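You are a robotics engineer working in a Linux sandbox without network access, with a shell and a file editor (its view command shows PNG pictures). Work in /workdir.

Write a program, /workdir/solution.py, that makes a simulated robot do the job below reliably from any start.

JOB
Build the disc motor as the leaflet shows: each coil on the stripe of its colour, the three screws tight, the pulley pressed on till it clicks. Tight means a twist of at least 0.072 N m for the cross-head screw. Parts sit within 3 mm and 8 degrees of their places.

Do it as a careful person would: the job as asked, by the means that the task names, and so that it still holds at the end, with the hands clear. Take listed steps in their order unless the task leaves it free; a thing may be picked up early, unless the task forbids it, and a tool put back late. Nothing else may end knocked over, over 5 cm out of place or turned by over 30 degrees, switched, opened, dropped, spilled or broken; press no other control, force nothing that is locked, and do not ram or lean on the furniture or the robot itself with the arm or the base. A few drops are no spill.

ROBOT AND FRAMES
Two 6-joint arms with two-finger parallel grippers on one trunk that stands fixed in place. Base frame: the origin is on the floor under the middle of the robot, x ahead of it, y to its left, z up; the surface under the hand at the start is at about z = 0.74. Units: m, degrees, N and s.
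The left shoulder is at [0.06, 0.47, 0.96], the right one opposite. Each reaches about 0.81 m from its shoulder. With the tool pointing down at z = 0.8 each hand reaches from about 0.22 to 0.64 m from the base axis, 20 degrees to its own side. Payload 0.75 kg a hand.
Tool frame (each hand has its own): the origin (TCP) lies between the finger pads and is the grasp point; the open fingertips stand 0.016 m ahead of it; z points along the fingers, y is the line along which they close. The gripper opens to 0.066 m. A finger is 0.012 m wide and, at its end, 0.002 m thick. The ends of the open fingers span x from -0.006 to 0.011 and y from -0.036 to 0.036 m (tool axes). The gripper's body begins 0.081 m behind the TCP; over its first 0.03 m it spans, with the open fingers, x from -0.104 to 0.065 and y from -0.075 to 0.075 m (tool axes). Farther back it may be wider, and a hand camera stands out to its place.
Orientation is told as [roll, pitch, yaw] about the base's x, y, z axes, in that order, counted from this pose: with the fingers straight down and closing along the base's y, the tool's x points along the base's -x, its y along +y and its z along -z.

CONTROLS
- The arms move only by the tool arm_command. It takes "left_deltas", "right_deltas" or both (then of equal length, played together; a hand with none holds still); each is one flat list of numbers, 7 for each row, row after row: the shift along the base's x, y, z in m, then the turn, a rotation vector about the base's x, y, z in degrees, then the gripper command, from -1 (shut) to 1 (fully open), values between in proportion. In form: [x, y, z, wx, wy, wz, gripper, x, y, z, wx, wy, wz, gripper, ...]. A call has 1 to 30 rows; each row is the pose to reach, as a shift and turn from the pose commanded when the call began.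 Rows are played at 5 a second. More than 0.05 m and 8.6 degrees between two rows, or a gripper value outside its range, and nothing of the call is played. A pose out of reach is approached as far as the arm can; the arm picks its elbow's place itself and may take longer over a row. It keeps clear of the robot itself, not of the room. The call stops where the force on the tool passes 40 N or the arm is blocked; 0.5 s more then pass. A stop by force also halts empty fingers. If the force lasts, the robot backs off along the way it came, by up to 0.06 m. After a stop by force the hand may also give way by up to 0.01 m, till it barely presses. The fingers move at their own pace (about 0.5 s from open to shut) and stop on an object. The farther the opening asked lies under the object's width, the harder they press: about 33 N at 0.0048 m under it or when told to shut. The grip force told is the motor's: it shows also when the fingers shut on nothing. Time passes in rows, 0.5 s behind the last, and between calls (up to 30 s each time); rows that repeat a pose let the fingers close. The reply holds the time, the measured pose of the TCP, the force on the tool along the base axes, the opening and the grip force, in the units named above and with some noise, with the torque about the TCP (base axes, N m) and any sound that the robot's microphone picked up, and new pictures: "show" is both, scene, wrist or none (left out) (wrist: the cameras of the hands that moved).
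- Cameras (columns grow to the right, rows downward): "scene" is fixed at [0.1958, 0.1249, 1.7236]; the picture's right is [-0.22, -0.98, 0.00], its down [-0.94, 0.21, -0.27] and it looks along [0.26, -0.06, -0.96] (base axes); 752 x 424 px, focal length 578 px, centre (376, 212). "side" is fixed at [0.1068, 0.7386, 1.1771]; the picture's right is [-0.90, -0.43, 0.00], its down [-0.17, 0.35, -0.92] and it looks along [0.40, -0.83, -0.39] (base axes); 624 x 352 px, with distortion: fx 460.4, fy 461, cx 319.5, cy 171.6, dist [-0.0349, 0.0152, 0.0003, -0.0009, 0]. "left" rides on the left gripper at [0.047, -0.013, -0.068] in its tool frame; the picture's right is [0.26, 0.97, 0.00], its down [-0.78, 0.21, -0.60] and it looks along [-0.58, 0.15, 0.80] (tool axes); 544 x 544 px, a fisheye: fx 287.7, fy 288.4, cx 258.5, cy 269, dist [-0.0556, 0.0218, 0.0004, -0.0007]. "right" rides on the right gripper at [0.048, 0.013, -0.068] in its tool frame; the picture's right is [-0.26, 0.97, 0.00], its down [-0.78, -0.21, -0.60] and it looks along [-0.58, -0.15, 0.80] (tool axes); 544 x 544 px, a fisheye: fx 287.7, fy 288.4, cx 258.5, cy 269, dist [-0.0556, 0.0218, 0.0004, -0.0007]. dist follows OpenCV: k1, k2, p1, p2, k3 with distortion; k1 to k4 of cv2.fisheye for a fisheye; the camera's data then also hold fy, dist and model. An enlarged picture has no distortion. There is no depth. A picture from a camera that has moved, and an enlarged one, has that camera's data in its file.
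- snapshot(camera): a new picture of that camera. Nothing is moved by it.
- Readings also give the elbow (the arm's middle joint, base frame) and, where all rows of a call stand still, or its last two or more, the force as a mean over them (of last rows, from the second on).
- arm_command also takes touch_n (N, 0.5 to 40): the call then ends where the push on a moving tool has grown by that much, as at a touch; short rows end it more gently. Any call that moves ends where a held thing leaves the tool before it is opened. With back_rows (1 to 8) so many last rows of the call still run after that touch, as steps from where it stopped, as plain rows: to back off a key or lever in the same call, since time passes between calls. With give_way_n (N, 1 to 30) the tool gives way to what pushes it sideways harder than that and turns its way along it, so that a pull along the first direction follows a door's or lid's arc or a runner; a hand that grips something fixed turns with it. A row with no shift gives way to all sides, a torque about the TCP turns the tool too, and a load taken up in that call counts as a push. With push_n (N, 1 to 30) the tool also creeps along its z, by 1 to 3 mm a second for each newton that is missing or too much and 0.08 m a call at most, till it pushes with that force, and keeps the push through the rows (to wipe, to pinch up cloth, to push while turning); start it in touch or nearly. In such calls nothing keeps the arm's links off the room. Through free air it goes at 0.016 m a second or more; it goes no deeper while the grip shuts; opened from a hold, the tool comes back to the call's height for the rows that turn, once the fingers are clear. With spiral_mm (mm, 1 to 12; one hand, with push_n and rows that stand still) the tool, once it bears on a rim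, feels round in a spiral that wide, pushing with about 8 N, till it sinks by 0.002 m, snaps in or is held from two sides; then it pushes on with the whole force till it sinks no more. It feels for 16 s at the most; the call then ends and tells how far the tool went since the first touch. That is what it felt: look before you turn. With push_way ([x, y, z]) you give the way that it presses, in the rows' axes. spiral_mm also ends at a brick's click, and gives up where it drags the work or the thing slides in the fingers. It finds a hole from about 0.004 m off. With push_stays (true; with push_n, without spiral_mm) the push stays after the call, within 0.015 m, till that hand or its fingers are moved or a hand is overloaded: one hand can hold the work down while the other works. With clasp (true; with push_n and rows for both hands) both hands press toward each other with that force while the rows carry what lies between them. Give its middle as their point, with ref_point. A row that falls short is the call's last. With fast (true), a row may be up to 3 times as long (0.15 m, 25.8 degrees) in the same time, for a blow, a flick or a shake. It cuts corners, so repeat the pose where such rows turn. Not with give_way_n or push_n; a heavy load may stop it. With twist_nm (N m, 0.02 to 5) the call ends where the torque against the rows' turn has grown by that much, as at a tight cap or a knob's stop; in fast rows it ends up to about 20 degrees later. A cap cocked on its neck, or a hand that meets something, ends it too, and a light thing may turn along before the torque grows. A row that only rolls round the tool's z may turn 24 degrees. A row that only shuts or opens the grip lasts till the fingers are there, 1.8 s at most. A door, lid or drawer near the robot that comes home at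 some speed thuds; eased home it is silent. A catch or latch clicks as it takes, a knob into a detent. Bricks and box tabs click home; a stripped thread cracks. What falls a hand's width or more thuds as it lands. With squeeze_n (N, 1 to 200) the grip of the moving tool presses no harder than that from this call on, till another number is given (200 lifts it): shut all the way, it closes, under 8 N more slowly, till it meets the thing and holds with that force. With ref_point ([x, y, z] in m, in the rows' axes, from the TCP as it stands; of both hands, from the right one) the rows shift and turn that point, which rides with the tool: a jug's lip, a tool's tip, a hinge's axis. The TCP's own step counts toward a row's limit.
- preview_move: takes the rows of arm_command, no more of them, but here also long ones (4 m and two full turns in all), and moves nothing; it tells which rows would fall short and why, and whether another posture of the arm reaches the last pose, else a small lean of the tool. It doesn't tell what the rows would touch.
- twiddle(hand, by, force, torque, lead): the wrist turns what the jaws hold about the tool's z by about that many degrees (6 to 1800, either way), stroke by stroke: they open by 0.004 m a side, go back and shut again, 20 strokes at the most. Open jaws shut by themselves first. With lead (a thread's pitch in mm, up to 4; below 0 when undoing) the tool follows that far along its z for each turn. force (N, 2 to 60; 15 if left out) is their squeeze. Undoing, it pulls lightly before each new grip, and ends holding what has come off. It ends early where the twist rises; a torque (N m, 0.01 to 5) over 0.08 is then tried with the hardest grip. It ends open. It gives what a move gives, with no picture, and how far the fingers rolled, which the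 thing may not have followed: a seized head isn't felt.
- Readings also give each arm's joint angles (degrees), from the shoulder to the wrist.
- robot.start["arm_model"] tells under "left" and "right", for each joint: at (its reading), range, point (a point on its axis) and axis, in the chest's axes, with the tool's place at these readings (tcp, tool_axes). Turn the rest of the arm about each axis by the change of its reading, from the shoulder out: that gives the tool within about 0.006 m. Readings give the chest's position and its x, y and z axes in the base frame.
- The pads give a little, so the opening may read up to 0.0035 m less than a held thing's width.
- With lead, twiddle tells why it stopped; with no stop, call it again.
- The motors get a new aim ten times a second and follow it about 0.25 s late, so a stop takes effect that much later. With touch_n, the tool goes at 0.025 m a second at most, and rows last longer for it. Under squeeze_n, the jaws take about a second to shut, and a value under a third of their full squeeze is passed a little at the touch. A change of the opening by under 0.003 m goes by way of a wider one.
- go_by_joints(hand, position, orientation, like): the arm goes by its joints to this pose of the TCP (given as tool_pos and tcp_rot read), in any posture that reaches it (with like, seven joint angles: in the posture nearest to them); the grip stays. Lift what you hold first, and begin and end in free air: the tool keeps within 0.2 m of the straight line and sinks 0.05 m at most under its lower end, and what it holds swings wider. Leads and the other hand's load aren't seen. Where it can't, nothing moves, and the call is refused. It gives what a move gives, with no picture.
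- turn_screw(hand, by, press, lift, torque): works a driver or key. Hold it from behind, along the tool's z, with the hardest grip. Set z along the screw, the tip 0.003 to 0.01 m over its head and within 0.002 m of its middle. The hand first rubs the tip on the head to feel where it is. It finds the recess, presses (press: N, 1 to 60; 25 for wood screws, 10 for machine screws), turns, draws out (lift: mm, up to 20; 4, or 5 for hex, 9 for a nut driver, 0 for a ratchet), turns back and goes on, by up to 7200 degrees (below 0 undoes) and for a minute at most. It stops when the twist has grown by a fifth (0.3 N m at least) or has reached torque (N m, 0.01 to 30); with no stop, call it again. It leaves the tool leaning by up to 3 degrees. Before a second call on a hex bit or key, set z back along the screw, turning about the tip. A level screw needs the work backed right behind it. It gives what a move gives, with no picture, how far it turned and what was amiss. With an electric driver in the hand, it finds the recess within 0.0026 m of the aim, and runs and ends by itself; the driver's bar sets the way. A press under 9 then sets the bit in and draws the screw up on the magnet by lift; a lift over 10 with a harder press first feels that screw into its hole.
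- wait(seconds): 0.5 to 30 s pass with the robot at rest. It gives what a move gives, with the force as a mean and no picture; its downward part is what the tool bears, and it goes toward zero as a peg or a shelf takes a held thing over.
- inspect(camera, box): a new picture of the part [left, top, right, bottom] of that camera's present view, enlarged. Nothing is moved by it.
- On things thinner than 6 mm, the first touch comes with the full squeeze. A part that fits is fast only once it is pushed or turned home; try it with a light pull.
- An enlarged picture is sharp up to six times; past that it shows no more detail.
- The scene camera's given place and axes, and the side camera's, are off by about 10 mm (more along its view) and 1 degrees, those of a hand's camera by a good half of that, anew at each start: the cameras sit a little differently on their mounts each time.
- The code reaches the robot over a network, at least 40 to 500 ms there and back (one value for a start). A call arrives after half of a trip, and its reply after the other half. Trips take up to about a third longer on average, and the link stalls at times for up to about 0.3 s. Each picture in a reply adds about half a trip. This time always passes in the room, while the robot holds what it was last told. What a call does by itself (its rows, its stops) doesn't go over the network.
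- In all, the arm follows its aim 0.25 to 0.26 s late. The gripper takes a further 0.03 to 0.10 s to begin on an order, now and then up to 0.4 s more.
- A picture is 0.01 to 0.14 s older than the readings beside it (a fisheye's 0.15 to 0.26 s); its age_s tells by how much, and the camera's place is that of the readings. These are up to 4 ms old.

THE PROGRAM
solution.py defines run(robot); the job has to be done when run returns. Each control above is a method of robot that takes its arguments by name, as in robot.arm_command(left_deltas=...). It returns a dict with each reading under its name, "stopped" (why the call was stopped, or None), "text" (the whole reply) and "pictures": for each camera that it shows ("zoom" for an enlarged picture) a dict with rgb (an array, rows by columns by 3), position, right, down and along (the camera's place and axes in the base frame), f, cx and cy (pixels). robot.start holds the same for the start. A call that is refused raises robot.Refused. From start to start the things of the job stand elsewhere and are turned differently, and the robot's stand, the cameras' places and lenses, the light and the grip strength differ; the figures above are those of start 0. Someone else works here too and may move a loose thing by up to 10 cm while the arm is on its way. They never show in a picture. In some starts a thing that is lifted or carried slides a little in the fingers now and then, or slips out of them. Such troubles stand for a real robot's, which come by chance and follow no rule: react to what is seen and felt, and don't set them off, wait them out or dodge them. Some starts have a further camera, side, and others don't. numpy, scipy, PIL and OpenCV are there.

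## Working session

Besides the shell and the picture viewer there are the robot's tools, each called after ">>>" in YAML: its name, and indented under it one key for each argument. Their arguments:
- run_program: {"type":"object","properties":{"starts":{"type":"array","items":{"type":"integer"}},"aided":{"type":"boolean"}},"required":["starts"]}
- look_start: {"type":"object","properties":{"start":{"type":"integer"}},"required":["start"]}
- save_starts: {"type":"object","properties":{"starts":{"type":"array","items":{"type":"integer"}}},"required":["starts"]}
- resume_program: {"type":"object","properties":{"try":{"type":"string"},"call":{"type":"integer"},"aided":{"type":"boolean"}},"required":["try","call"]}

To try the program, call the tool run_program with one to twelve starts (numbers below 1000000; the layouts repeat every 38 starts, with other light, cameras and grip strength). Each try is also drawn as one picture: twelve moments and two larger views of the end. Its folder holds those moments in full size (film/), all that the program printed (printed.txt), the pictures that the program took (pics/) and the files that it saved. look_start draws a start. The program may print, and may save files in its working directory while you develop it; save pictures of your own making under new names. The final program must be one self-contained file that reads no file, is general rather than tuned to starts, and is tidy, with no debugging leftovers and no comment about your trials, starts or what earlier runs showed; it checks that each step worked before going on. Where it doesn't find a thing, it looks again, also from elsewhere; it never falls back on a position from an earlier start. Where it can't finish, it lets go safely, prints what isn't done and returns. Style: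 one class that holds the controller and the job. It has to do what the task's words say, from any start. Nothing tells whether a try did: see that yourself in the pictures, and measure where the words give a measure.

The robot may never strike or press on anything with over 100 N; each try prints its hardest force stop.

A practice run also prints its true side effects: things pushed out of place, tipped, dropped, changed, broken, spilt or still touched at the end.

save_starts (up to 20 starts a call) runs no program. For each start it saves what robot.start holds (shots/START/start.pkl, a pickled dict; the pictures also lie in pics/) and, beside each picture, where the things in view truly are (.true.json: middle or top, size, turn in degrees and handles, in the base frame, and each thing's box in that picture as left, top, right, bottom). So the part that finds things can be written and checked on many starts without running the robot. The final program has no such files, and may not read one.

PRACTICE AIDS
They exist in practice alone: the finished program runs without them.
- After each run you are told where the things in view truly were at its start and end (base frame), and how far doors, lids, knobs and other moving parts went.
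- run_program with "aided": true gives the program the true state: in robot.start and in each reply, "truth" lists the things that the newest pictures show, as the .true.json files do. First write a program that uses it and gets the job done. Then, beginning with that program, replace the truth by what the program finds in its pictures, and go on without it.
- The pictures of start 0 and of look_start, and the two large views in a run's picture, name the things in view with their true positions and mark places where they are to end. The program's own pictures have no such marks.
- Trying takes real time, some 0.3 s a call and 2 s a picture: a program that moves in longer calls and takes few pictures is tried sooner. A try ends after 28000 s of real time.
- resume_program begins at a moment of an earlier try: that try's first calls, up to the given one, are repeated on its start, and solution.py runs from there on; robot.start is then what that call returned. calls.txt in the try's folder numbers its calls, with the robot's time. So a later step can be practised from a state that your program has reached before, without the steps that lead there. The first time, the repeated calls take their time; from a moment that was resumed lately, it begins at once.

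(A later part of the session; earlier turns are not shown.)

```bash
cd /workdir && cat src/e_set.py; cat > v/y3.py <<'E'
import glob,re,sys,numpy as np,collections
D=collections.defaultdict(list); P=collections.defaultdict(list)
for run in sorted(glob.glob('/workdir/runs/03[57]_start*')):
    cur=None
    for l in open(run+'/notes.txt'):
        w=l.split()
        if len(w)<3: continue
        if w[2]=='PLAN': cur=('coil' if w[4]=='coil' else w[3]); P[cur].append([0,run[-11:],w[0]])
        if w[2]=='over' and cur: P[cur][-1][0]+=1
        if w[2]=='in': D[cur].append([float(x) for x in w[3:6]]+[run[-11:],w[0]])
for k,v in D.items():
    a=np.array([x[:3] for x in v]); print(k,len(a),'pct50/90',np.percentile(a,[50,90],axis=0).round(1).tolist())
    for j in range(3): print('   top',j,sorted(v,key=lambda x:-x[j])[:4])
for k,v in P.items(): print(k,collections.Counter(x[0] for x in v),[x for x in v if x[0]>3])
E
python3 v/y3.py | cut -c1-330
```

```text
# ---------------------------------------------------------------------------------------------------- the parts


FLIP = pose(turn(X, 180))


def make_grip(way, point, width, depth, cost=0.0):
    """The fingers close on a point of a part, along its y turned by way, and their tips reach that deep past it. A point
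    under the part's middle is taken from below."""
    down = FINGERS_DOWN if point[2] > 0 else np.eye(3)
    return Record(at=pose(turn(UP, way) @ down, point), width=width, depth=depth, cost=cost)


def end_grips(height, width, *depths):
    return [make_grip(0, (0, 0, side * height), width, depth, k) for side in (1, -1) for k, depth in enumerate(depths)]


def holding(grip, pitch, slant=0, twist=0):
    """The tool's pose in the part's frame, pitched about the line along which the fingers close. The part comes round
    from a slant or a twist of that line as they shut."""
    return grip.at @ pose(turn(UP, twist) @ turn(X, slant) @ turn(Y, pitch)) @ pose(None, UP * grip.depth - TIP)


def make_kind(name, shape, paint, grips, **traits):
    """A kind of part. It fits its place again after a turn by period (0: by any angle) and, if it flips, upside down.
    It shows as a blob of some radius at one of some heights, in its homes or loose; it may lean, lie, and be spun in ways
    that look different. Let go at a tilt of up to rights, it falls upright. Taken up, it has to rise straight through
    some heights."""
    corners = shape.faces.reshape(-1, 3)
    usual = dict(period=0, flips=False, lies=False, lean=28, spins=(0,), heights=(9,), homes=(), sure=0.42, pitches=60, rights=33,
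                 rises=(0,))
    return Record(name=name, shape=shape, paint=paint, grips=grips, dots=dots(shape, 2.5), foot=corners[:, 2].min(),
                  hull=hull(np.unique(corners.round(2), axis=0)), top=corners[:, 2].max(),
                  radius=np.linalg.norm(corners, axis=1).max(), **{**usual, **traits})


COIL_GRIPS = [make_grip(way, (0, 0, height), width, 8, cost) for height in (8.6, -8.6)
              for way, width, cost in ((0, 23.8, 0), (90, 26, 0.3), (50, 27.9, 1.5), (130, 27.9, 1.5))]
COILS = {paint: make_kind(name + " coil", coil_shape(paint), paint, COIL_GRIPS, period=180, lies=True, spins=(0, 45, 90, 135),
                          blob=13, heights=(12,)) for paint, name in ((RED, "red"), (YELLOW, "yellow"), (BLUE, "blue"))}
BEARING = make_kind("bearing", bearing_shape(), ANY, end_grips(2.5, 30, 2.5, 1), flips=True, lean=18, blob=15,
                    homes=[spun(0, (x, 115, 12)) for x in (-65, -125)], pitches=45)
SLEEVE = make_kind("sleeve", sleeve_shape(), BRASS, end_grips(1.5, 18, 3.5), flips=True, lies=True, blob=9)
PULLEY = make_kind("pulley", pulley_shape(), ORANGE, end_grips(6.5, 32, 7), flips=True, lies=True, blob=16, heights=(13,))
SCREW = make_kind("screw", screw_shape(), ANY, [make_grip(0, (0, 0, 7.6), 9.2, 3), make_grip(0, (0, 0, 7.6), 9.2, 1.2, 1),
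                                                make_grip(0, (0, 0, -6), 5, 3, 3)],
                  lies=True, lean=60, blob=6, heights=(4, 16), pitches=85, rights=3)
ROTOR = make_kind("rotor", rotor_shape(), DARK, [make_grip(0, (0, 0, 44), 7.6, 6)], lean=24, spins=(0, 22), blob=50,
                  heights=(31,), homes=[spun(0, (-90, 214.5, 38))], pitches=55, rights=3)
PLATE = make_kind("plate", plate_shape(), ANY, [make_grip(way, (38, 0, 2.7), 15.8, 4) for way in (0, 180)], period=120, lean=7,
                  spins=range(0, 120, 20), blob=30, heights=(7,), homes=[spun(0, (25, -190, 14))], sure=0.3, pitches=45, rights=8)
DRIVER = make_kind("screwdriver", driver_shape(), ANY, [make_grip(way, (0, 0, 28), width, 10, cost) for way, width, cost in
                                                       ((0, 32.2, 0), (90, 35.5, 1), (45, 36.5, 5), (135, 36.5, 5))],
                   period=180, lies=True, lean=4, blob=17, heights=(90, 16), homes=[spun(9.5, (-115, -235, 48))], rights=-1,
                   rises=(0, 60))
KIT = [DRIVER, ROTOR, PLATE, BEARING, BEARING, PULLEY, *COILS.values(), *COILS.values(), SLEEVE, SCREW, SCREW, SCREW]


def make_slot(name, kind, seat, entry, until, hover=12, mouth=None):
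    """A part's place in the base's frame. The part enters it entry higher, is brought to hover over that, and may be let
    go until higher than its place. A narrow one is found by the shape round its mouth."""
    return Record(name=name, kind=kind, seat=seat, entry=entry, until=until, hover=hover, mouth=mouth, thing=None, run=0.0,
                  cross=None, bitten=False, turned=0.0, fast=False)


THREAD = 2180  # degrees by which a screw turns from where its thread takes to where its head bears


def leaflet_steps(stripes):
    """The places of the parts, step by step."""
    return [[make_slot("the lower bearing", BEARING, spun(0, UP * 11.5), 5, 3)],
            [make_slot("the %s at %d degrees" % (COILS[paint].name, way), COILS[paint], spun(way + 90, polar(38, way, 21.3)), 18.3, 5)
             for way, paint in zip(CORES, stripes)],
            [make_slot("the rotor", ROTOR, spun(0, UP * 38.3), 9, 2)],
            [make_slot("the sleeve", SLEEVE, spun(0, UP * 56.2), 41.6, 12)],
            [make_slot("the plate", PLATE, spun(0, UP * 60), 3, 1, 33)],
            [make_slot("the screw at %d degrees" % way, SCREW, spun(way, polar(64, way, 60)), 15.9, 9, mouth=post_top_shape())
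             for way in POSTS],
            [make_slot("the upper bearing", BEARING, spun(0, UP * 68.1), 27.7, 4.4)],
            [make_slot("the pulley", PULLEY, spun(0, UP * 83.5), 15.8, 3)]]


def right_way_up(kind, at, up=UP):
    return at @ FLIP if kind.flips and at[:3, 2] @ up < 0 else at


def turns(kind):
    return range(0, 360, kind.period or 15)


def lined_up(kind, seat, at):
    """Of the poses in which a part fits a seat, the one that is turned least from its present pose."""
    local = inv(seat) @ at
    yaw = heading(swing(local[:3, 2], UP) @ local[:3, 0])
    return seat @ spun(yaw - wrap(yaw, kind.period) if kind.period else yaw)


def resting(base, kind, rot, point):
    """The pose, with these axes and over this point, in which a part touches the board or the table."""
    corners = kind.hull.corners @ rot.T + (point[0], point[1], 0)
    return pose(rot, (point[0], point[1], (ground(base, corners) - corners[:, 2]).max()))


def flattened(at):
    """The nearest pose in which a part stands or lies flat."""
    axis = at[:3, 2]
    return pose(swing(axis, axis * (UP if abs(axis[2]) > 0.7 else (1, 1, 0))) @ at[:3, :3], at[:3, 3])


def settled(base, kind, at):
    """The pose that a part falls into when it is let go on the ground."""
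    return resting(base, kind, flattened(right_way_up(kind, at))[:3, :3], at[:3, 3])


def misfit(kind, at, seat):
    """How high a part is over its seat, how far beside it, and by how many degrees it is turned from it."""
    d = offset(at, lined_up(kind, seat, at))
    return d[2], math.hypot(d[0], d[1]), math.degrees(np.linalg.norm(d[3:]))


coil 144 pct50/90 [[3.9, 0.6, 1.6], [5.0, 1.0, 2.5]]
   top 0 [[9.8, 0.36, 7.64, '035_start48', '355'], [7.51, 0.38, 1.02, '037_start52', '232'], [7.15, 0.82, 2.06, '035_start47', '208'], [6.22, 0.69, 3.37, '037_start51', '205']]
   top 1 [[4.8, 1.92, 2.29, '035_start48', '153'], [2.8, 1.7, 2.06, '037_start49', '300'], [4.98, 1.67, 1.31, '037_start50', '231'], [3.0, 1.66, 1.59, '037_start53', '272']]
   top 2 [[9.8, 0.36, 7.64, '035_start48', '355'], [5.22, 0.73, 3.5, '037_start51', '364'], [6.22, 0.69, 3.37, '037_start51', '205'], [4.69, 0.84, 3.17, '035_start40', '221']]
rotor 23 pct50/90 [[0.5, 0.7, 0.7], [1.0, 1.2, 2.0]]
   top 0 [[1.53, 0.06, 3.41, '035_start68', '331'], [1.3, 1.2, 0.31, '035_start39', '345'], [1.01, 0.39, 1.69, '037_start42', '336'], [0.98, 0.17, 0.35, '035_start69', '310']]
   top 1 [[0.22, 2.33, 2.1, '037_start50', '331'], [0.5, 1.95, 0.82, '037_start53', '351'], [1.3, 1.2, 0.31, '035_start39', '345'], [0.69, 1.16, 0.76, '037_start49', '422']]
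   top 2 [[1.53, 0.06, 3.41, '035_start68', '331'], [0.63, 0.74, 2.24, '035_start67', '445'], [0.22, 2.33, 2.1, '037_start50', '331'], [0.55, 0.11, 1.75, '037_start45', '326']]
sleeve 23 pct50/90 [[10.8, 0.4, 3.2], [11.4, 1.2, 3.8]]
   top 0 [[11.55, 0.12, 3.41, '035_start38', '391'], [11.48, 0.94, 3.36, '037_start52', '390'], [11.42, 1.35, 2.51, '037_start51', '417'], [11.35, 0.37, 3.73, '035_start43', '489']]
   top 1 [[11.42, 1.35, 2.51, '037_start51', '417'], [10.41, 1.26, 4.27, '035_start69', '335'], [10.29, 1.19, 2.87, '035_start70', '327'], [8.82, 1.14, 2.96, '035_start47', '293']]
   top 2 [[9.57, 0.4, 4.35, '035_start40', '309'], [10.41, 1.26, 4.27, '035_start69', '335'], [8.46, 0.37, 3.76, '037_start49', '469'], [11.35, 0.37, 3.73, '035_start43', '489']]
screw 68 pct50/90 [[8.2, 0.7, 1.7], [9.1, 1.4, 3.1]]
   top 0 [[10.01, 0.61, 1.32, '035_start40', '385'], [9.82, 0.92, 2.01, '035_start40', '353'], [9.81, 0.51, 0.6, '035_start70', '371'], [9.34, 0.14, 1.31, '035_start43', '554']]
   top 1 [[6.75, 4.68, 11.93, '035_start64', '366'], [7.49, 3.91, 2.56, '037_start49', '699'], [7.5, 3.65, 13.35, '035_start64', '387'], [6.12, 1.9, 0.51, '037_start45', '427']]
   top 2 [[7.5, 3.65, 13.35, '035_start64', '387'], [6.75, 4.68, 11.93, '035_start64', '366'], [8.22, 0.75, 3.75, '035_start47', '446'], [7.77, 0.47, 3.72, '035_start64', '397']]
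driver 25 pct50/90 [[10.7, 0.8, 1.5], [11.7, 1.5, 2.2]]
   top 0 [[12.08, 1.38, 0.95, '035_start40', '806'], [11.75, 0.41, 0.96, '035_start39', '842'], [11.73, 0.59, 1.94, '035_start66', '880'], [11.69, 1.04, 0.29, '037_start45', '790']]
   top 1 [[10.82, 1.71, 0.35, '037_start51', '945'], [11.47, 1.71, 1.81, '037_start52', '991'], [10.64, 1.52, 1.07, '035_start39', '891'], [12.08, 1.38, 0.95, '035_start40', '806']]
   top 2 [[10.9, 1.31, 2.59, '035_start38', '1011'], [11.02, 0.3, 2.56, '37_start124', '787'], [10.4, 1.17, 2.17, '037_start42', '1117'], [9.83, 0.13, 2.13, '37_start143', '862']]
bearing 23 pct50/90 [[4.6, 0.7, 2.7], [5.9, 1.5, 4.1]]
   top 0 [[6.76, 1.04, 1.7, '037_start45', '816'], [6.69, 1.11, 2.42, '035_start39', '916'], [6.07, 0.58, 1.32, '035_start39', '943'], [5.31, 0.75, 2.39, '037_start42', '1143']]
   top 1 [[4.69, 1.79, 5.63, '037_start46', '964'], [4.87, 1.54, 2.25, '035_start40', '835'], [4.55, 1.54, 4.01, '037_start52', '1038'], [4.96, 1.3, 1.59, '037_start50', '1025']]
   top 2 [[4.69, 1.79, 5.63, '037_start46', '964'], [4.57, 0.28, 5.17, '035_start64', '908'], [4.56, 1.08, 4.12, '035_start38', '1110'], [4.55, 1.54, 4.01, '037_start52', '1038']]
pulley 21 pct50/90 [[2.1, 0.6, 1.8], [2.8, 1.1, 2.4]]
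   top 0 [[2.84, 0.32, 1.89, '037_start41', '1241'], [2.76, 1.06, 1.4, '037_start44', '885'], [2.75, 0.67, 1.52, '37_start143', '915'], [2.7, 0.18, 1.85, '035_start39', '968']]
   top 1 [[2.2, 1.28, 1.76, '37_start124', '839'], [2.38, 1.08, 1.36, '037_start51', '998'], [2.76, 1.06, 1.4, '037_start44', '885'], [1.24, 1.01, 2.06, '035_start70', '930']]
   top 2 [[2.08, 0.26, 3.01, '035_start40', '859'], [1.84, 0.2, 2.39, '037_start52', '1062'], [1.65, 0.85, 2.37, '035_start68', '996'], [2.14, 0.48, 2.3, '035_start69', '1165']]
bearing Counter({1: 44, 0: 5, 4: 1, 2: 1}) [[4, '035_start48', '37']]
coil Counter({0: 148, 1: 112, 2: 21, 3: 6, 4: 2, 7: 1, 13: 1, 14: 1, 6: 1}) [[7, '035_start48', '273'], [13, '035_start67', '288'], [14, '037_start41', '216'], [4, '037_start44', '281'], [6, '037_start49', '79'], [4, '037_start51', '153']]
rotor Counter({1: 20, 0: 12, 2: 2, 6: 1, 8: 1}) [[6, '035_start38', '305'], [8, '035_start43', '309']]
sleeve Counter({1: 23, 0: 5}) []
plate Counter({1: 22, 0: 5, 3: 1, 4: 1}) [[4, '037_start49', '474']]
screw Counter({1: 55, 0: 15, 2: 5, 3: 2, 7: 1, 4: 1, 11: 1, 6: 1}) [[7, '035_start47', '363'], [4, '035_start64', '344'], [11, '037_start49', '585'], [6, '037_start52', '479']]
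driver Counter({4: 14, 8: 3, 5: 3, 6: 2, 2: 1, 3: 1, 9: 1}) [[8, '035_start38', '882'], [8, '035_start39', '732'], [5, '035_start40', '724'], [4, '035_start43', '918'], [6, '035_start47', '789'], [4, '035_start64', '817'], [4, '035_start66', '811'], [5, '035_start68', '848'], [4, '035_start69', '1048'], [5, '035_start70', '702']
pulley Counter({1: 20, 0: 1, 2: 1}) []
```

```bash
cd /workdir && grep -E "PLAN|SETBACK|STOP|REFUSED|ASTRAY|found" runs/037_start41/notes.txt | cut -c1-200 | sed -n '14,100p'
```

```text
55 t91 found screw [ -58. -240.   10.] [-0.  0.  1.]
55 t91 found screw [-74. -94.   9.] [0. 0. 1.]
55 t91 found screw [-168.  123.    9.] [ 0. -0.  1.]
55 t91 PLAN bearing right 1.14 [-125.  115.   13.] tilt 0 w 30 [ 58. -29.  55.   0.  59.  -6.] [ 40. -30.  57.   0.  58.  -4.] the lower bearing
63 t129 STOP/SOUND arm_command stopped in row 9 (right hand): the held thing left the tool; the commanded pose is now the measured one []
64 t130 SETBACK RuntimeError('the bearing slipped out of the fingers') 
70 t143 found bearing [-103.   97.    4.] [ 0. -0.  1.]
70 t143 PLAN bearing right 1.11 [-103.   97.    4.] tilt 0 w 30 [ 55. -25.  49.  -0.  66.  57.] [ 40. -27.  50.  -0.  67. -49.] the lower bearing
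78 t162 STOP/SOUND arm_command stopped in row 9 (right hand): the held thing left the tool; the commanded pose is now the measured one []
79 t162 SETBACK RuntimeError('the bearing slipped out of the fingers') 
85 t178 found bearing [-93. 291. -13.] [0.01 0.77 0.63]
85 t178 PLAN bearing right 1.72 [-65. 115.  12.] tilt 0 w 30 [ 53. -26.  49.  -2.  57.  12.] [ 41. -34.  64.  -3.  50.  13.] the lower bearing
110 t240 PLAN blue coil right 0.08 [ -69. -158.   10.] tilt 0 w 23.8 [ 29. -50.  97.  -0.  43.  40.] [ 41. -35.  65.  -0.  61. -78.] the blue coil at 210 degrees
133 t278 PLAN red coil right 0.81 [-180.   -2.    7.] tilt 25 w 23.8 [ 65. -50. 104. -39.  29. -40.] [ 38. -35.  64.  -4.  57.  41.] the red coil at 270 degrees
149 t300 SETBACK RuntimeError('the fingers missed the red coil') 
149 t300 PLAN red coil right 0.93 [-179.   -3.    5.] tilt 27 w 23.8 [ 66. -50. 104. -44.  30. -36.] [ 38. -35.  64.  -4.  57.  41.] the red coil at 270 degrees
158 t321 found red coil [-191.    0.    5.] [-0.74 -0.67  0.  ]
158 t321 PLAN yellow coil right 2.48 [104. -37.  10.] tilt 0 w 26 [ 26. -20.  40.  19.  60. -63.] [ 43. -29.  55. -23.  60.  85.] the yellow coil at 330 degrees
186 t368 PLAN red coil left 3.34 [117. 315.   2.] tilt 0 w 26 [-22. -24.  49. -18.  51.  50.] [-57. -29.  57.  -3.  43.   6.] [-105.   80.    9.]
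203 t404 PLAN red coil right 0.05 [-105.   80.    9.] tilt 0 w 23.8 [ 54. -29.  55.  -0.  63.  24.] [ 37. -33.  59.  -0.  63.  38.] the red coil at 270 degrees
216 t431 SETBACK RuntimeError('the fingers missed the red coil') 
216 t431 PLAN red coil right 0.04 [-99.  75.   9.] tilt 0 w 23.8 [ 53. -29.  55.  -0.  63.  24.] [ 37. -33.  59.  -0.  63.  38.] the red coil at 270 degrees
398 t672 SETBACK RuntimeError("the red coil at 270 degrees won't go in") 
406 t696 PLAN red coil right 0.06 [  75. -260.    9.] tilt 0 w 23.8 [ 10. -35.  68.  -0.  57.  84.] [ 37. -33.  59.  -0.  63.  38.] the red coil at 270 degrees
410 t710 PLAN blue coil left 5.02 [ 62. 295.   7.] tilt 25 w 26 [-27. -33.  66. -14.  43. -66.] [-57. -29.  58.  -3.  43.   6.] [-105.   80.   10.]
427 t748 PLAN blue coil right 2.07 [-105.   80.    9.] tilt 0 w 26 [ 60. -22.  43. -18.  79. 125.] [ 41. -33.  62.  -6.  41.  15.] the blue coil at 30 degrees
453 t793 PLAN yellow coil right 6.7 [-38. 191.  10.] tilt 0 w 23.8 [ 49. -13.  28.  25.  55. -55.] [ 40. -44.  87.  29.  20. -45.] the yellow coil at 150 degrees
485 t839 PLAN red coil right 10.75 [-191.    0.    5.] tilt 89 w 26 [ 53. -51. 104.  21.  26.  -7.] [ -8. -20.  55.  26.  98.  30.] [  -5. -320.    5.]
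488 t848 PLAN red coil right 9.12 [-192.   -0.    5.] tilt 89 w 27.9 [ 55. -16.  42.   3. 104.  15.] [ -15.  -24.   55.   34.   74. -120.] [  95. -380.    3.]
491 t859 PLAN red coil right 9.58 [-191.    0.    5.] tilt 90 w 27.9 [ 61. -50. 101. -16.  31.  31.] [ -8. -20.  55.  26.  98.  30.] [  -5. -320.    6.]
494 t870 PLAN red coil right 8.51 [-192.   -0.    5.] tilt 89 w 27.9 [ 55. -16.  42.   3. 104.  15.] [ -15.  -24.   55.   34.   74. -120.] [  95. -380.    3.]
497 t880 PLAN red coil right 9.87 [-192.    0.    5.] tilt 90 w 27.9 [ 62. -49. 101. -18.  32.  33.] [ -8. -20.  55.  26.  98.  30.] [  -5. -320.    6.]
500 t890 PLAN red coil right 8.63 [-192.   -0.    5.] tilt 89 w 27.9 [ 55. -16.  42.   3. 104.  15.] [ -15.  -24.   55.   34.   74. -120.] [  95. -380.    3.]
503 t901 PLAN red coil right 9.84 [-191.    0.    5.] tilt 90 w 27.9 [ 62. -49. 101. -17.  32.  33.] [ -8. -20.  55.  26.  98.  30.] [  -5. -320.    6.]
506 t912 PLAN red coil right 8.39 [-192.   -0.    5.] tilt 89 w 27.9 [ 55. -16.  43.   3. 103.  14.] [ -15.  -24.   55.   34.   74. -120.] [  95. -380.    3.]
509 t922 PLAN red coil right 9.7 [-192.    0.    5.] tilt 90 w 27.9 [ 62. -49. 101. -17.  31.  32.] [ -8. -20.  55.  26.  98.  30.] [  -5. -320.    6.]
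512 t932 PLAN red coil right 8.65 [-192.   -0.    5.] tilt 89 w 27.9 [ 55. -16.  42.   3. 104.  15.] [ -15.  -24.   55.   34.   74. -120.] [  95. -380.    3.]
515 t943 PLAN red coil right 10.42 [-191.    1.    5.] tilt 90 w 27.9 [ 55. -51. 104.  11.  26.   5.] [ -8. -20.  55.  26.  98.  30.] [  -5. -320.    6.]
538 t1012 PLAN red coil right 0.01 [  -5. -320.    0.] tilt 0 w 23.8 [  4. -46.  92.  -0.  44.   3.] [ 37. -33.  59.  -0.  63.  38.] the red coil at 270 degrees
541 t1019 PLAN red coil right 21.52 [  76. -262.   12.] tilt 90 w 26 [  9. -25.  49.   2.  76.  -3.] [ -13.  -21.   56.   49.   78. -125.] [  95. -320.    5.]
544 t1030 PLAN red coil right 20.45 [  76. -263.   14.] tilt 90 w 23.8 [  9. -23.  45.   3.  80.  30.] [ -13.  -21.   56.   49.   78. -125.] [  95. -320.    5.]
547 t1064 PLAN red coil right 26.28 [  76. -262.   14.] tilt 90 w 23.8 [  5. -23.  47.  14.  79. -12.] [ -13.  -21.   56.   49.   78. -125.] [  95. -320.    5.]
550 t1076 PLAN red coil right 21.34 [  76. -264.   14.] tilt 89 w 27.9 [ 10. -43.  86.   2.  32.  -4.] [-14. -20.  55.  49.  78.  55.] [  95. -320.    5.]
565 t1110 PLAN red coil right 0.01 [  95. -320.    0.] tilt 0 w 23.8 [  3. -31.  63.  -1.  59.  48.] [ 37. -33.  59.  -0.  63.  38.] the red coil at 270 degrees
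592 t1150 PLAN red coil right 50.41 [   0. -326.    0.] tilt 180 w 26 [ -15.  -34.   83.   44.   69. -138.] [  3. -11.  29.   1. 107.   3.] [  35. -320.    4.]
607 t1186 PLAN red coil right 21.8 [  35. -320.    3.] tilt 90 w 26 [  5. -46.  94.  -4.  32.   8.] [ -6. -19.  52.  45.  84.  53.] [  75. -260.   14.]
622 t1215 PLAN red coil right 0.98 [  75. -260.    9.] tilt 0 w 23.8 [ 10. -37.  73.   0.  50.  -4.] [ 44. -25.  44.  -4.  67.  46.] the red coil at 90 degrees
648 t1251 PLAN rotor right 1.48 [-133.  211.   31.] tilt 0 w 7.6 [ 63. -27.  42.  -1.  55.   2.] [ 39. -45.  74.   3.  41.  -7.] the rotor
670 t1286 PLAN sleeve right 0.14 [-119.  -26.    6.] tilt 0 w 18 [ 46. -45.  89.   4.  42. -40.] [ 40. -35.  55.   0.  64.  -4.] the sleeve
699 t1324 PLAN plate right 0.0 [  25. -190.   14.] tilt 0 w 15.8 [ 17. -44.  85.  -0.  49. -42.] [ 39. -38.  62.  -0.  65. -20.] the plate
721 t1362 PLAN screw right 0.0 [-74. -94.   9.] tilt 0 w 9.2 [ 37. -46.  88.  -0.  48.   3.] [ 38. -43.  70.  -0.  64.  -7.] the screw at 240 degrees
745 t1395 PLAN screw right 0.27 [-168.  123.    9.] tilt 0 w 9.2 [ 62. -35.  67.   1.  48.  -6.] [ 47. -36.  57.  -1.  59.   3.] the screw at 120 degrees
771 t1429 PLAN screw right 1.28 [ -58. -240.   10.] tilt 0 w 9.2 [  10.  -49.   97.   16.   52. -131.] [ 37. -32.  49.  -2.  57.   9.] the screw at 0 degrees
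1108 t1938 PLAN driver right 2.56 32.2 [ 25. -75. 128. -18.  19.  33.] 20.0
1185 t2062 SETBACK RuntimeError('no grip is found for the bearing') 
1193 t2105 found bearing [-95. 111.   5.] [ 0. -0.  1.]
1193 t2105 PLAN bearing right 1.34 [-95. 111.   5.] tilt 0 w 30 [ 56. -25.  49.  -2.  61.  17.] [ 40. -35.  55.   0.  65.  -4.] the upper bearing
1222 t2152 PLAN pulley right 1.18 [-177. -172.    6.] tilt 24 w 32 [  46.  -62.  124.  -26.   27. -131.] [ 40. -43.  68.   1.  50.  -5.] the pulley
1255 t2204 STOP/SOUND arm_command None ['heard: snap']
```

```bash
cd /workdir && grep -E "PLAN|SETBACK|STOP|REFUSED|ASTRAY|fan|BITE|cross" runs/037_start42/notes.txt | cut -c1-170 | tail -40;  grep -E " screw [0-9]" runs/037_start42/notes.txt | cut -c1-100 | awk 'NR%3==0'
```

```text
203 t456 PLAN blue coil right 0.75 [-105.   80.    9.] tilt 0 w 23.8 [ 58. -23.  44.  -4.  65.  29.] [ 43. -29.  53.   4.  65. -79.] the blue coil at 210 degrees
244 t529 PLAN blue coil left 3.95 [ 85. 316.   1.] tilt 0 w 23.8 [-24. -29.  58.  -0.  54.  12.] [-55. -29.  58.   0.  55.   8.] [-105.   80.    9.]
260 t568 PLAN blue coil right 1.77 [-105.   80.    9.] tilt 0 w 26 [ 61. -31.  63. -17.  42.  41.] [ 45. -26.  49.  -8.  48.  18.] the blue coil at 30 degrees
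288 t619 PLAN yellow coil right 6.41 [-12. 113.  10.] tilt 0 w 26 [ 51. -14.  27.   1.  57.  -7.] [ 47. -20.  38. -22.  70.  83.] the yellow coil at 330 degrees
313 t664 PLAN rotor right 3.83 [-137.  223.   31.] tilt 0 w 7.6 [ 67. -19.  30.  -6.  50.  10.] [ 41. -42.  73.  17.  33. -33.] the rotor
341 t722 PLAN sleeve left 6.56 [ 19. 225.   6.] tilt 0 w 18 [-24. -31.  69. -44.  52. 103.] [-53. -22.  38.   9.  43. -10.] the sleeve
352 t751 PLAN sleeve left 5.11 [-57. 225.   8.] tilt 0 w 18 [-27. -28.  64. -34.  74. 126.] [-53. -22.  38.   9.  43. -10.] the sleeve
378 t798 PLAN plate right 0.11 [  25. -191.   13.] tilt 0 w 15.8 [ 22. -43.  84.   3.  46. -42.] [ 42. -35.  56.   1.  64. -19.] the plate
401 t844 PLAN screw right 0.01 [-139.  -58.   10.] tilt 0 w 9.2 [ 51. -44.  85.  -1.  50.   0.] [ 42. -37.  58.  -1.  69. -18.] the screw at 240 degrees
422 t884 PLAN screw right 1.14 [-160.  -91.    9.] tilt 0 w 9.2 [ 44. -53. 104.  22.  32. -72.] [ 50. -31.  49.  -3.  58.   6.] the screw at 120 degrees
446 t929 PLAN screw right 2.92 [-43. 161.  10.] tilt 0 w 9.2 [ 57. -18.  38.  -2.  40.   2.] [ 39. -34.  59.   4.  36. -10.] the screw at 0 degrees
472 t974 fan right 32 50 100 9.47 [ 32. -25.  42.  30.  59. -71.]
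647 t1416 fan right 26 60 120 7.79 [ 42. -26.  43.  25.  65. -76.]
781 t1779 fan right 0 150 300 1.12 [  42.  -35.   57.   -1.   69. -149.]
882 t1975 PLAN driver right 6.11 35.5 [ 45. -52.  95. -31.  71. 140.] 35.0
891 t2001 BITE the screw at 0 degrees 4.53 [ 31. -27.  32.  29.  69. -66.]
897 t2029  cross 6.17 0.0 []
911 t2056  cross 6.14 0.03 []
924 t2081  cross -25.41 31.58 []
924 t2081 BITE the screw at 120 degrees 2.17 [ 41. -39.  53.  33.  57. -68.]
929 t2087  cross 8.51 0.0 []
942 t2112  cross 9.11 -0.59 []
953 t2133  cross 8.93 -0.42 []
963 t2153  cross 9.09 -0.57 []
975 t2175  cross 8.99 -0.48 []
988 t2200  cross 8.45 0.06 []
988 t2200 BITE the screw at 240 degrees 1.26 [ 33. -50.  69.  27.  60. -75.]
993 t2207  cross 6.44 0.0 []
1003 t2227  cross -24.13 30.57 []
1025 t2284 PLAN driver right 4.64 32.2 [ 33. -70. 120. -21.  23.  41.] 20.0
1034 t2303 BITE the screw at 120 degrees 3.27 [ 45. -30.  32.  14.  76. -55.]
1039 t2311  cross 9.41 -0.9 []
1050 t2333  cross 9.84 -1.33 []
1064 t2358  cross 9.62 -1.11 []
1077 t2382  cross 10.02 -1.5 []
1091 t2408  cross 9.72 -1.21 []
1103 t2431  cross -19.02 27.53 []
1121 t2478 PLAN bearing right 4.04 [-65. 115.  13.] tilt 0 w 30 [ 58. -19.  38. -12.  54.  32.] [ 46. -36.  59.  -8.  48.  19.] the upper bearing
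1148 t2529 PLAN pulley right 0.96 [ -67. -146.    9.] tilt 0 w 32 [ 30. -45.  90.  20.  43. -89.] [ 44. -34.  51.  -1.  58.  -2.] the pulley
1182 t2590 STOP/SOUND arm_command None ['heard: snap']
490 t1018 screw 2 4.25 2.48 97.84 200.06 0
507 t1066 screw 5 3.45 -21.29 101.17 493.83 0
525 t1115 screw 8 2.69 40.28 100.61 792.26 0
542 t1163 screw 11 2.16 6.32 103.51 1096.23 0
563 t1217 screw 14 1.51 -19.89 100.81 1392.44 0
584 t1271 screw 17 0.86 41.12 101.61 1691.42 0
605 t1325 screw 20 0.35 14.13 94.29 1988.42 0
625 t1370 screw 23 -0.19 18.99 38.98 2163.55 0
646 t1414 screw 26 -0.27 0.86 0.18 2181.68 2
665 t1460 screw 2 4.42 -22.44 116.95 237.16 0
681 t1509 screw 5 3.77 -20.6 116.28 595.31 0
693 t1551 screw 8 2.81 -21.55 115.38 956.26 0
710 t1602 screw 11 1.95 -21.84 115.71 1316.55 0
731 t1659 screw 14 1.07 -20.78 114.9 1675.49 0
752 t1716 screw 17 0.48 -26.26 115.87 2040.97 0
773 t1762 screw 20 0.18 15.75 6.18 2178.96 1
796 t1809 screw 1 4.53 1.99 299.14 299.14 0
825 t1866 screw 4 2.45 3.75 300.54 1197.37 0
851 t1917 screw 7 0.87 9.38 297.8 2091.74 0
870 t1951 screw 10 0.76 8.15 13.61 2182.97 0
```

```bash
cd /workdir && awk '$1>=924 && $1<=1105' runs/037_start42/notes.txt | grep -vE "settle" | cut -c1-150 | head -120
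```

```text
924 t2081  lug 0.6 348 [ 0.3   0.03 -0.51]
924 t2081  head 0.84 134 [0.69 0.54 0.74] [ 0.57 -0.24 -0.25]
924 t2081  cross -25.41 31.58 []
924 t2081 BITE the screw at 120 degrees 2.17 [ 41. -39.  53.  33.  57. -68.]
927 t2087  work 0.71 0.74 539 [ 0.15  0.56  0.1  -0.31  0.11  0.18]
928 t2087  hold 0.79 519 [-0.15  0.08 -0.07  0.12 -0.13  0.16]
929 t2087  lug 0.66 285 [-0.07  0.62 -0.77]
929 t2087  head 0.76 133 [0.65 0.64 0.9 ] [ 0.08  1.18 -0.66]
929 t2087  cross 8.51 0.0 []
935 t2099  over [1.27 0.66 3.28] [-0.26 -0.45  0.83]
936 t2101    dip [2.16 0.9  2.99] [-3.5 -2.4  0.7]
937 t2102    dip [2.36 1.79 2.92] [-2.  -2.3  3.2]
938 t2106  twist 37.0 [5.8 4.9 1.5] [-0.15  0.22  0.01] [5.05 1.36 1.76]
941 t2112  hold 0.78 516 [-0.45 -0.09  0.52  0.08 -1.66  0.02]
942 t2112  lug 0.65 284 [-0.11 -0.09 -0.9 ]
942 t2112  head 0.72 133 [0.57 0.59 0.89] [ 0.04  0.47 -0.79]
942 t2112  cross 9.11 -0.59 []
946 t2120  over [1.14 0.85 4.41] [-0.18 -0.51  0.03]
947 t2122    dip [1.63 1.03 3.11] [0.9 0.9 0.9]
948 t2124    dip [2.7  1.45 3.02] [1.7 1.6 3.2]
949 t2127  twist 37 [10.   8.9  3.3] [-0.28  0.35  0.01] [5.34 0.97 1.68]
952 t2133  hold 0.77 513 [-0.41  0.12  0.3  -0.02 -0.99 -0.01]
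953 t2133  lug 0.67 279 [ 0.16 -0.16 -0.57]
953 t2133  head 0.71 134 [0.76 0.69 0.9 ] [ 0.31  0.4  -0.46]
953 t2133  cross 8.93 -0.42 []
956 t2140  over [0.2  0.52 3.41] [0.03 0.04 0.49]
957 t2142    dip [0.38 0.25 2.61] [-10.5  -8.2  -1.8]
958 t2143    dip [0.74 0.41 2.63] [1.6 1.5 3.4]
959 t2147  twist 37 [-1.4 -1.8 -1.6] [ 0.4  -0.34 -0.04] [5.37 0.33 1.74]
962 t2153  hold 0.77 510 [-0.26 -0.06  0.26  0.1  -0.93  0.05]
963 t2153  lug 0.68 279 [-0.34 -0.11 -0.64]
963 t2153  head 0.73 134 [0.85 0.72 1.05] [-0.19  0.46 -0.53]
963 t2153  cross 9.09 -0.57 []
968 t2163  over [0.92 1.33 5.03] [ 0.08 -0.1  -0.18]
969 t2164    dip [1.42 1.06 2.62] [6.5 5.2 3.4]
970 t2166    dip [1.45 1.21 2.73] [-7.2 -7.2  1.5]
971 t2169  twist 37 [ 2.2  2.  -1.7] [ 0.24 -0.07  0.01] [4.44 1.51 1.5 ]
974 t2175  hold 0.76 511 [-0.77 -0.05  0.53  0.06 -1.96 -0.17]
975 t2175  lug 0.66 274 [ 0.29  0.08 -0.74]
975 t2175  head 0.72 134 [0.85 0.7  1.08] [ 0.44  0.64 -0.64]
975 t2175  cross 8.99 -0.48 []
981 t2187  over [1.48 0.96 5.58] [-0.19 -0.56  0.05]
982 t2189    dip [1.34 0.41 2.78] [-1.9 -2.3  1.2]
983 t2190    dip [2.08 1.93 2.9 ] [7.3 5.9 6.1]
984 t2194  twist 37 [-5.8 -6.4 -3.5] [ 0.47 -0.38 -0.09] [3.23 0.34 1.86]
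987 t2200  hold 0.75 511 [-1.17 -0.23  0.7   0.12 -2.81 -0.27]
988 t2200  lug 0.66 270 [-0.09 -0.25 -0.85]
988 t2200  head 0.7 134 [0.91 0.71 0.88] [ 0.06  0.31 -0.74]
988 t2200  cross 8.45 0.06 []
988 t2200 BITE the screw at 240 degrees 1.26 [ 33. -50.  69.  27.  60. -75.]
991 t2207  work 0.72 0.75 335 [-0.36 -0.14  0.19 -0.16  0.05  0.3 ]
992 t2207  hold 0.73 508 [ 0.07  0.11 -0.02  0.15  0.01  0.44]
993 t2207  lug 0.76 327 [ 0.12  0.35 -0.23]
993 t2207  head 0.86 135 [0.29 0.38 0.7 ] [-0.24  0.21 -0.04]
993 t2207  cross 6.44 0.0 []
996 t2215  over [0.88 0.66 5.12] [ 0.11 -0.27  0.11]
997 t2216    dip [-0.23 -0.69  0.6 ] [ 0.5  0.3 -1.1]
998 t2218    dip [-1.31 -0.64 -1.  ] [-2.4 -1.1  1. ]
999 t2221  twist 37.0 [-0.9 -1.5  1.8] [-0.09  0.3   0.47] [0.87 1.88 1.5 ]
1002 t2227  hold 0.73 509 [ 0.92  0.09 -0.56 -0.4   2.12 -0.25]
1003 t2227  lug 0.78 329 [ 0.05  0.17 -0.38]
1003 t2227  head 0.88 135 [0.21 0.34 0.48] [-0.31  0.03 -0.19]
1003 t2227  cross -24.13 30.57 []
1007 t2253  hold 0.74 513 [ 0.01  0.08 -0.21 -0.14 -0.07 -0.44]
1007 t2253  lug 0.78 346 [-2.63 -0.24 -0.97]
1014 t2266  over [1.16 2.05 4.39] [ 0.59 -0.28 -0.6 ]
1015 t2268    dip [-0.93 -0.57 -4.27] [-0.3 -1.2 -0.5]
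1016 t2269    low [-0.2   0.08 31.78] [-4.5 -4.7 -1.6]
1017 t2271    low [-0.18  0.27 25.64] [-4.7 -4.8 -0.6]
1018 t2273    low [ 1.28  0.07 18.48] [ 2.8  3.6 -3.4]
1019 t2274    low [ 0.71  0.15 12.91] [-6.8 -7.5 -1.3]
1020 t2276    low [ 0.23  0.02 10.15] [ 0.6  1.8 -0.9]
1021 t2276  hold 0.57 516 [ 0.   -0.04  0.09 -0.3   0.19 -0.54]
1021 t2276  in 10.07 0.21 1.75
1025 t2284 CHECKPOINT 
1025 t2284 PLAN driver right 4.64 32.2 [ 33. -70. 120. -21.  23.  41.] 20.0
1028 t2291 examine 2 screwdriver right 0.84 170 [-1.08 -0.36 -0.49] [-0. -0.  1.]
1031 t2298  at grip [ 1.31  0.04 -0.01] [-0.55 -0.21 -0.16]
1032 t2300  gap 30.6 32.2 33.0
1033 t2303  gap 30.6 32.2
1034 t2303  hold 0.74 461 [-0.15  0.56 -0.13 -1.17 -0.25 -0.07]
1034 t2303 BITE the screw at 120 degrees 3.27 [ 45. -30.  32.  14.  76. -55.]
1037 t2311  work 0.69 0.72 458 [-0.13 -1.45  0.09 -0.34  0.35 -0.01]
1038 t2311  hold 0.72 459 [ 0.12  0.11 -0.21 -0.17 -0.15 -0.25]
1039 t2311  lug 0.72 259 [-0.14  0.48 -0.8 ]
1039 t2311  head 0.84 136 [0.81 0.57 0.79] [-0.27 -0.97 -0.71]
1039 t2311  cross 9.41 -0.9 []
1043 t2320  over [1.11 0.59 2.6 ] [ 0.02 -0.48  0.37]
1044 t2321    dip [1.08 0.68 2.61] [2.4 1.6 2.1]
1045 t2323    dip [1.12 0.69 2.61] [13.  13.3  8.3]
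1046 t2326  twist 37 [10.8 12.3  8.5] [-0.44  0.18  0.01] [2.99 2.23 5.26]
1049 t2333  hold 0.73 467 [ 0.05 -0.05 -0.14  0.13  0.32  0.03]
1050 t2333  lug 0.7 253 [-0.16  0.16 -0.78]
1050 t2333  head 0.78 136 [0.91 0.6  0.75] [-0.28 -1.29 -0.69]
1050 t2333  cross 9.84 -1.33 []
1057 t2346  over [ 0.91 -0.6   2.93] [-0.37 -0.09  0.37]
1058 t2347    dip [-0.13 -1.44  2.24] [-17.4 -16.3  -3.7]
1059 t2349    dip [ 0.68 -0.57  2.24] [1.7 2.3 3.3]
1060 t2352  twist 37 [-2.7 -4.   2.8] [-0.12 -0.07  0.01] [3.59 0.95 5.16]
1063 t2358  hold 0.73 466 [ 0.47 -0.1  -0.1   0.1   0.97  0.04]
1064 t2358  lug 0.7 247 [ 0.05  0.14 -0.95]
1064 t2358  head 0.81 136 [0.99 0.63 0.81] [-0.08 -1.31 -0.86]
1064 t2358  cross 9.62 -1.11 []
1070 t2370  over [0.18 0.6  2.84] [-0.12 -0.21  0.33]
1071 t2371    dip [0.33 0.88 2.74] [1.7 0.9 2.2]
1072 t2373    dip [0.79 1.26 2.65] [6.1 5.7 5.3]
1073 t2376  twist 37 [-2.2 -2.6  2. ] [ 0.08 -0.27  0.01] [2.81 2.63 5.67]
1076 t2382  hold 0.72 474 [ 0.67 -0.05 -0.14  0.1   1.38 -0.03]
1077 t2382  lug 0.7 254 [ 0.22  0.15 -0.91]
1077 t2382  head 0.85 136 [0.8  0.56 0.83] [ 0.09 -1.3  -0.82]
1077 t2382  cross 10.02 -1.5 []
1084 t2395  over [1.19 0.5  2.72] [-0.27 -0.34 -0.01]
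1085 t2397    dip [0.99 0.4  2.42] [-5.9 -4.8 -0.6]
1086 t2398    dip [1.13 0.82 2.42] [1.5 1.  4.1]
1087 t2402  twist 37 [13.3 13.7  4. ] [-0.38  0.12  0.08] [4.75 0.15 1.5 ]
1090 t2408  hold 0.74 467 [-1.42 -0.12  0.24  0.15 -3.25  0.3 ]
1091 t2408  lug 0.72 266 [-0.63 -0.33 -0.62]
1091 t2408  head 0.77 136 [0.83 0.57 0.91] [-0.76 -1.78 -0.53]
1091 t2408  cross 9.72 -1.21 []
1096 t2418  over [0.32 0.55 2.57] [-0.1   0.12 -0.16]
```

```bash
cd /workdir && awk '$1>=203 && $1<=260' runs/037_start41/notes.txt | grep -vE "settle" | cut -c1-150 | head -60; awk '$1>=398 && $1<=410' runs/037_start41/notes.txt | cut -c1-150;  awk '$1>=485 && $1<=625' runs/037_start41/notes.txt | grep -vE "settle|CHECK|PLAN" | cut -c1-150
```

```text
203 t404 CHECKPOINT 
203 t404 PLAN red coil right 0.05 [-105.   80.    9.] tilt 0 w 23.8 [ 54. -29.  55.  -0.  63.  24.] [ 37. -33.  59.  -0.  63.  38.] the red coil at 27
208 t419 examine 2 red coil right 0.18 149 [-1.11  1.32  0.09] [-0. -0.  1.]
208 t419 examine 0.8 red coil right 0.8 114 [ 5.83 -5.16  0.31] [0. 0. 1.]
213 t427  at grip [-4.7   8.42 10.3 ] [1.54 0.06 0.1 ]
214 t428  gap 0.0 23.8 23.6
216 t431 SETBACK RuntimeError('the fingers missed the red coil') 
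216 t431 CHECKPOINT 
216 t431 PLAN red coil right 0.04 [-99.  75.   9.] tilt 0 w 23.8 [ 53. -29.  55.  -0.  63.  24.] [ 37. -33.  59.  -0.  63.  38.] the red coil at 270 d
219 t439 examine 2 red coil right 0.17 154 [1.93 1.71 0.38] [ 0. -0.  1.]
219 t439 examine 0.8 red coil right 0.85 110 [2.13 6.32 0.51] [-0. -0.  1.]
224 t446  at grip [ 1.78 -0.8  -0.58] [ 0.31 -0.25  0.03]
225 t448  gap 18.2 23.8 32.7
226 t450  gap 18.2 23.8
227 t450  hold 0.14 304 [ 1.82 -0.   -0.64  0.06 17.36 -1.  ]
227 t450  hold 0.19 109 [-5.67  0.25  1.76  0.58 59.12  3.28]
230 t455  hold 0.2 307 [ 0.03 -0.57  6.39 -0.42 13.19 -0.21]
230 t455  hold 0.34 143 [ 6.62  0.63  5.96 -0.36 76.67 -0.51]
231 t455  work 0.7 0.72 948 [-0.12 -0.78  0.25  0.04 -0.09 -0.04]
239 t472  over [12.22 -7.19 21.48] [-10.97  -6.24  -0.07]
240 t473    dip [12.25 -7.49 21.73] [-3.5 -6.3 28.1]
241 t474    dip [12.68 -7.53 22.16] [-7.1 -8.5 30.8]
243 t476  hold 0.06 144 [ 0.52 -0.68  0.67  1.81 -2.9   0.25]
243 t476  hold 0.25 99 [-8.42 -0.77 -2.57 -2.56 -4.92 -0.88]
244 t476  work 0.76 0.75 445 [ 1.78  0.44  0.11 -0.09  0.13  0.41]
251 t487  over [13.94 -9.68 20.73] [-10.26  -5.33  -0.74]
252 t488    dip [ 14.15 -10.14  20.7 ] [-4.6 -7.7 25.1]
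253 t489    dip [ 14.35 -10.74  21.13] [-5.2 -7.3 29.6]
255 t491  hold 0.09 151 [-0.99 -0.22  2.1  -0.53 -2.8   2.62]
255 t491  hold 0.24 173 [-8.44  0.16 -3.03 -0.56 -7.07  0.42]
256 t491  work 0.77 0.75 438 [ 1.38  0.54  0.56 -0.06  0.17  0.43]
398 t672 SETBACK RuntimeError("the red coil at 270 degrees won't go in") 
398 t672 CHECKPOINT 
406 t696 PLAN red coil right 0.06 [  75. -260.    9.] tilt 0 w 23.8 [ 10. -35.  68.  -0.  57.  84.] [ 37. -33.  59.  -0.  63.  38.] the red coil at 27
410 t710 examine 2 red coil right 0.11 147 [-1.27 -2.34 -1.1 ] [-0.  0.  1.]
410 t710 examine 0.8 red coil right 0.19 147 [-3.51  6.82 -0.02] [ 0. -0.  1.]
410 t710 examine 6.5 red coil right 0.63 75 [ 0.66 -1.56  4.1 ] [ 0.98  0.19 -0.  ]
410 t710 CHECKPOINT 
410 t710 PLAN blue coil left 5.02 [ 62. 295.   7.] tilt 25 w 26 [-27. -33.  66. -14.  43. -66.] [-57. -29.  58.  -3.  43.   6.] [-105.   80.   10.]
485 t839  slot 0.67 278 [0.68 0.12 0.39] 0.68 [0.69 0.14 0.49] [ 2.06  0.4  -0.52]
488 t848 examine 2 red coil right 0.61 110 [-0.55 -0.74  0.95] [0.74 0.67 0.  ]
488 t848 examine 0.8 red coil right 0.42 153 [-0.32 -0.44 -0.04] [-0.73 -0.68 -0.  ]
488 t848 examine 6.5 red coil right 0.62 110 [-0.56 -0.75  0.96] [ 0.74  0.67 -0.  ]
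491 t859 examine 2 red coil right 0.64 108 [ 0.52 -0.63 -2.11] [-0.77 -0.64  0.  ]
491 t859 examine 0.8 red coil right 0.75 107 [0.61 0.91 1.81] [-0.74 -0.67 -0.  ]
494 t870 examine 2 red coil right 0.6 110 [-0.92 -0.82  0.81] [0.74 0.67 0.  ]
494 t870 examine 0.8 red coil right 0.6 110 [-0.92 -0.82  0.8 ] [0.74 0.67 0.  ]
494 t870 examine 6.5 red coil right 0.59 108 [-0.87 -0.8   0.73] [0.74 0.67 0.  ]
497 t880 examine 2 red coil right 0.75 107 [0.66 0.51 1.82] [-0.74 -0.67 -0.  ]
500 t890 examine 2 red coil right 0.59 110 [-0.68 -0.52  0.87] [0.74 0.67 0.  ]
500 t890 examine 0.8 red coil right 0.59 110 [-0.68 -0.52  0.87] [0.74 0.67 0.  ]
500 t890 examine 6.5 red coil right 0.58 109 [-0.61 -0.5   0.76] [0.74 0.67 0.  ]
503 t901 examine 2 red coil right 0.75 107 [0.91 0.68 2.  ] [-0.74 -0.67 -0.  ]
506 t912 examine 2 red coil right 0.6 110 [-1.06 -0.61  0.64] [0.74 0.67 0.  ]
506 t912 examine 0.8 red coil right 0.6 110 [-1.06 -0.61  0.64] [0.74 0.67 0.  ]
506 t912 examine 6.5 red coil right 0.55 112 [-1.11 -0.72  0.73] [-0.74 -0.67 -0.  ]
509 t922 examine 2 red coil right 0.75 107 [0.87 0.48 1.64] [-0.74 -0.67 -0.  ]
512 t932 examine 2 red coil right 0.6 110 [-0.65 -0.68  0.74] [0.74 0.67 0.  ]
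512 t932 examine 0.8 red coil right 0.6 110 [-0.66 -0.68  0.74] [0.74 0.67 0.  ]
512 t932 examine 6.5 red coil right 0.55 115 [-0.71 -0.73  0.75] [-0.74 -0.67  0.  ]
515 t943 examine 2 red coil right 0.67 107 [0.71 1.13 0.96] [-0.76 -0.65 -0.  ]
515 t943 examine 0.8 red coil right 0.68 109 [0.67 1.06 0.71] [-0.76 -0.65 -0.  ]
515 t943 examine 6.5 red coil right 0.67 106 [0.68 0.97 0.62] [-0.76 -0.65  0.  ]
518 t953 examine 2 red coil right 0.5 111 [ 0.61 -0.   -0.66] [0.72 0.69 0.  ]
518 t953 examine 0.8 red coil right 0.51 109 [ 0.6  -0.02 -0.58] [0.72 0.69 0.  ]
518 t953 examine 6.5 red coil right 0.62 110 [-0.19 -0.6   1.2 ] [0.74 0.67 0.  ]
527 t986  at grip [0.12 1.37 1.2 ] [-0.34 -0.16 -1.1 ]
528 t988  gap 26.0 27.9 32.8
529 t990  gap 26.0 27.9
530 t990  hold 0.4 352 [-0.69  0.54  0.27 -4.29  1.51 -2.9 ]
530 t990  hold 0.41 354 [-0.69  0.55  0.27 -5.46  1.54 -2.86]
541 t1019 examine 2 red coil right 0.09 147 [2.94 1.26 0.49] [0. 0. 1.]
541 t1019 examine 0.8 red coil right 0.82 109 [ 4.95 -6.4   1.34] [-0.  0. -1.]
544 t1030 examine 2 red coil right 0.63 91 [-0.21 -1.24  3.22] [ 0.98  0.19 -0.  ]
544 t1030 examine 0.8 red coil right 0.57 89 [ 0.04 -2.09  2.32] [ 0.98  0.19 -0.  ]
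544 t1030 examine 6.5 red coil right 0.64 91 [-0.22 -0.98  3.28] [ 0.98  0.19 -0.  ]
547 t1064 examine 2 red coil right 0.64 76 [0.11 0.73 2.12] [ 0.98  0.19 -0.  ]
547 t1064 examine 0.8 red coil right 0.63 73 [0.11 0.84 1.66] [-0.98 -0.19  0.  ]
547 t1064 examine 6.5 red coil right 0.64 73 [0.17 0.65 2.08] [ 0.98  0.19 -0.  ]
550 t1076 examine 2 red coil right 0.67 92 [ 0.01 -1.63  0.91] [-0.98 -0.19 -0.  ]
550 t1076 examine 0.8 red coil right 0.7 94 [-0.01 -1.52  1.15] [-0.98 -0.2   0.  ]
553 t1088 examine 2 red coil right 0.77 117 [-0.35  0.61  0.8 ] [-0.98 -0.19 -0.  ]
555 t1092  at grip [0.02 0.91 0.27] [-0.07  0.13  0.12]
556 t1093  gap 25.9 27.9 32.8
557 t1095  gap 25.9 27.9
558 t1095  hold 0.71 363 [-0.15 -0.22  0.17 -3.53  0.81  2.91]
568 t1120 examine 2 red coil right 0.69 110 [0.8  1.44 1.44] [ 0. -0.  1.]
570 t1124  at grip [-0.65 -0.44 -0.72] [-0.05  0.39 -0.2 ]
571 t1125  gap 22.8 23.8 33.1
572 t1127  gap 22.8 23.8
573 t1127  hold 0.7 334 [-0.91  0.13 -0.12 -0.4   0.   -0.03]
576 t1132  hold 0.72 334 [-0.16 -0.03  0.55 -0.05 -0.26 -0.08]
577 t1132  work 0.71 0.77 832 [ 1.42  0.19  0.07  0.06 -0.07 -0.03]
581 t1137  over [0.5  0.56 3.32] [ 0.32  0.07 -0.25]
582 t1138    dip [-0.46 -0.67 -1.36] [-3.4 -3.4 -1.6]
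583 t1140    dip [-0.81 -1.11 -4.25] [7.5 5.7 0.3]
584 t1141    low [-0.5  -0.59 10.07] [-5.1 -3.6 -0.7]
585 t1142    low [-0.49 -0.59  5.39] [-3.  -2.4 -0.1]
586 t1143    low [-0.41 -0.23  3.01] [-6.6 -4.2 -1.2]
587 t1143  hold 0.73 334 [ 0.03 -0.07 -0.19  0.22  0.16  0.02]
587 t1143  in 3.2 0.57 1.54
592 t1150  slot 0.74 289 [0.46 0.13 0.21] 0.73 [0.46 0.12 0.26] [ 0.98 -0.27  0.38]
595 t1163 examine 2 red coil right 0.56 106 [0.58 0.65 0.96] [-0. -0. -1.]
595 t1163 examine 0.8 red coil right 0.56 106 [0.58 0.65 0.96] [-0. -0. -1.]
595 t1163 examine 6.5 red coil right 0.57 106 [0.57 0.68 0.94] [ 0.  0. -1.]
597 t1168  at grip [-0.53 -0.48 -0.68] [-0.44 -0.    0.37]
598 t1169  gap 24.8 26 32.5
599 t1171  gap 24.8 26
600 t1171  hold 0.5 293 [-1.15  0.26  0.88  0.54  1.08  1.18]
600 t1171  hold 0.52 294 [-1.26  0.23  1.07  0.64  1.    1.28]
610 t1192 examine 2 red coil right 0.62 113 [-0.04 -0.32  1.93] [-1.    0.01 -0.  ]
610 t1192 examine 0.8 red coil right 0.62 113 [-0.04 -0.32  1.93] [-1.    0.01  0.  ]
610 t1192 examine 6.5 red coil right 0.6 114 [-0.06 -0.3   1.95] [-1.    0.01 -0.  ]
612 t1197  at grip [0.26 0.96 0.93] [ 0.05  0.25 -0.03]
613 t1199  gap 24.7 26 32.8
614 t1201  gap 24.7 26
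615 t1201  hold 0.43 348 [-1.21  0.23  1.67 -0.8   0.6  -0.86]
615 t1201  hold 0.49 345 [-0.64  0.51  0.38 -1.52 -0.5  -1.27]
625 t1221 examine 2 red coil right 0.78 113 [ 2.12 -3.22  0.86] [ 0. -0.  1.]
```

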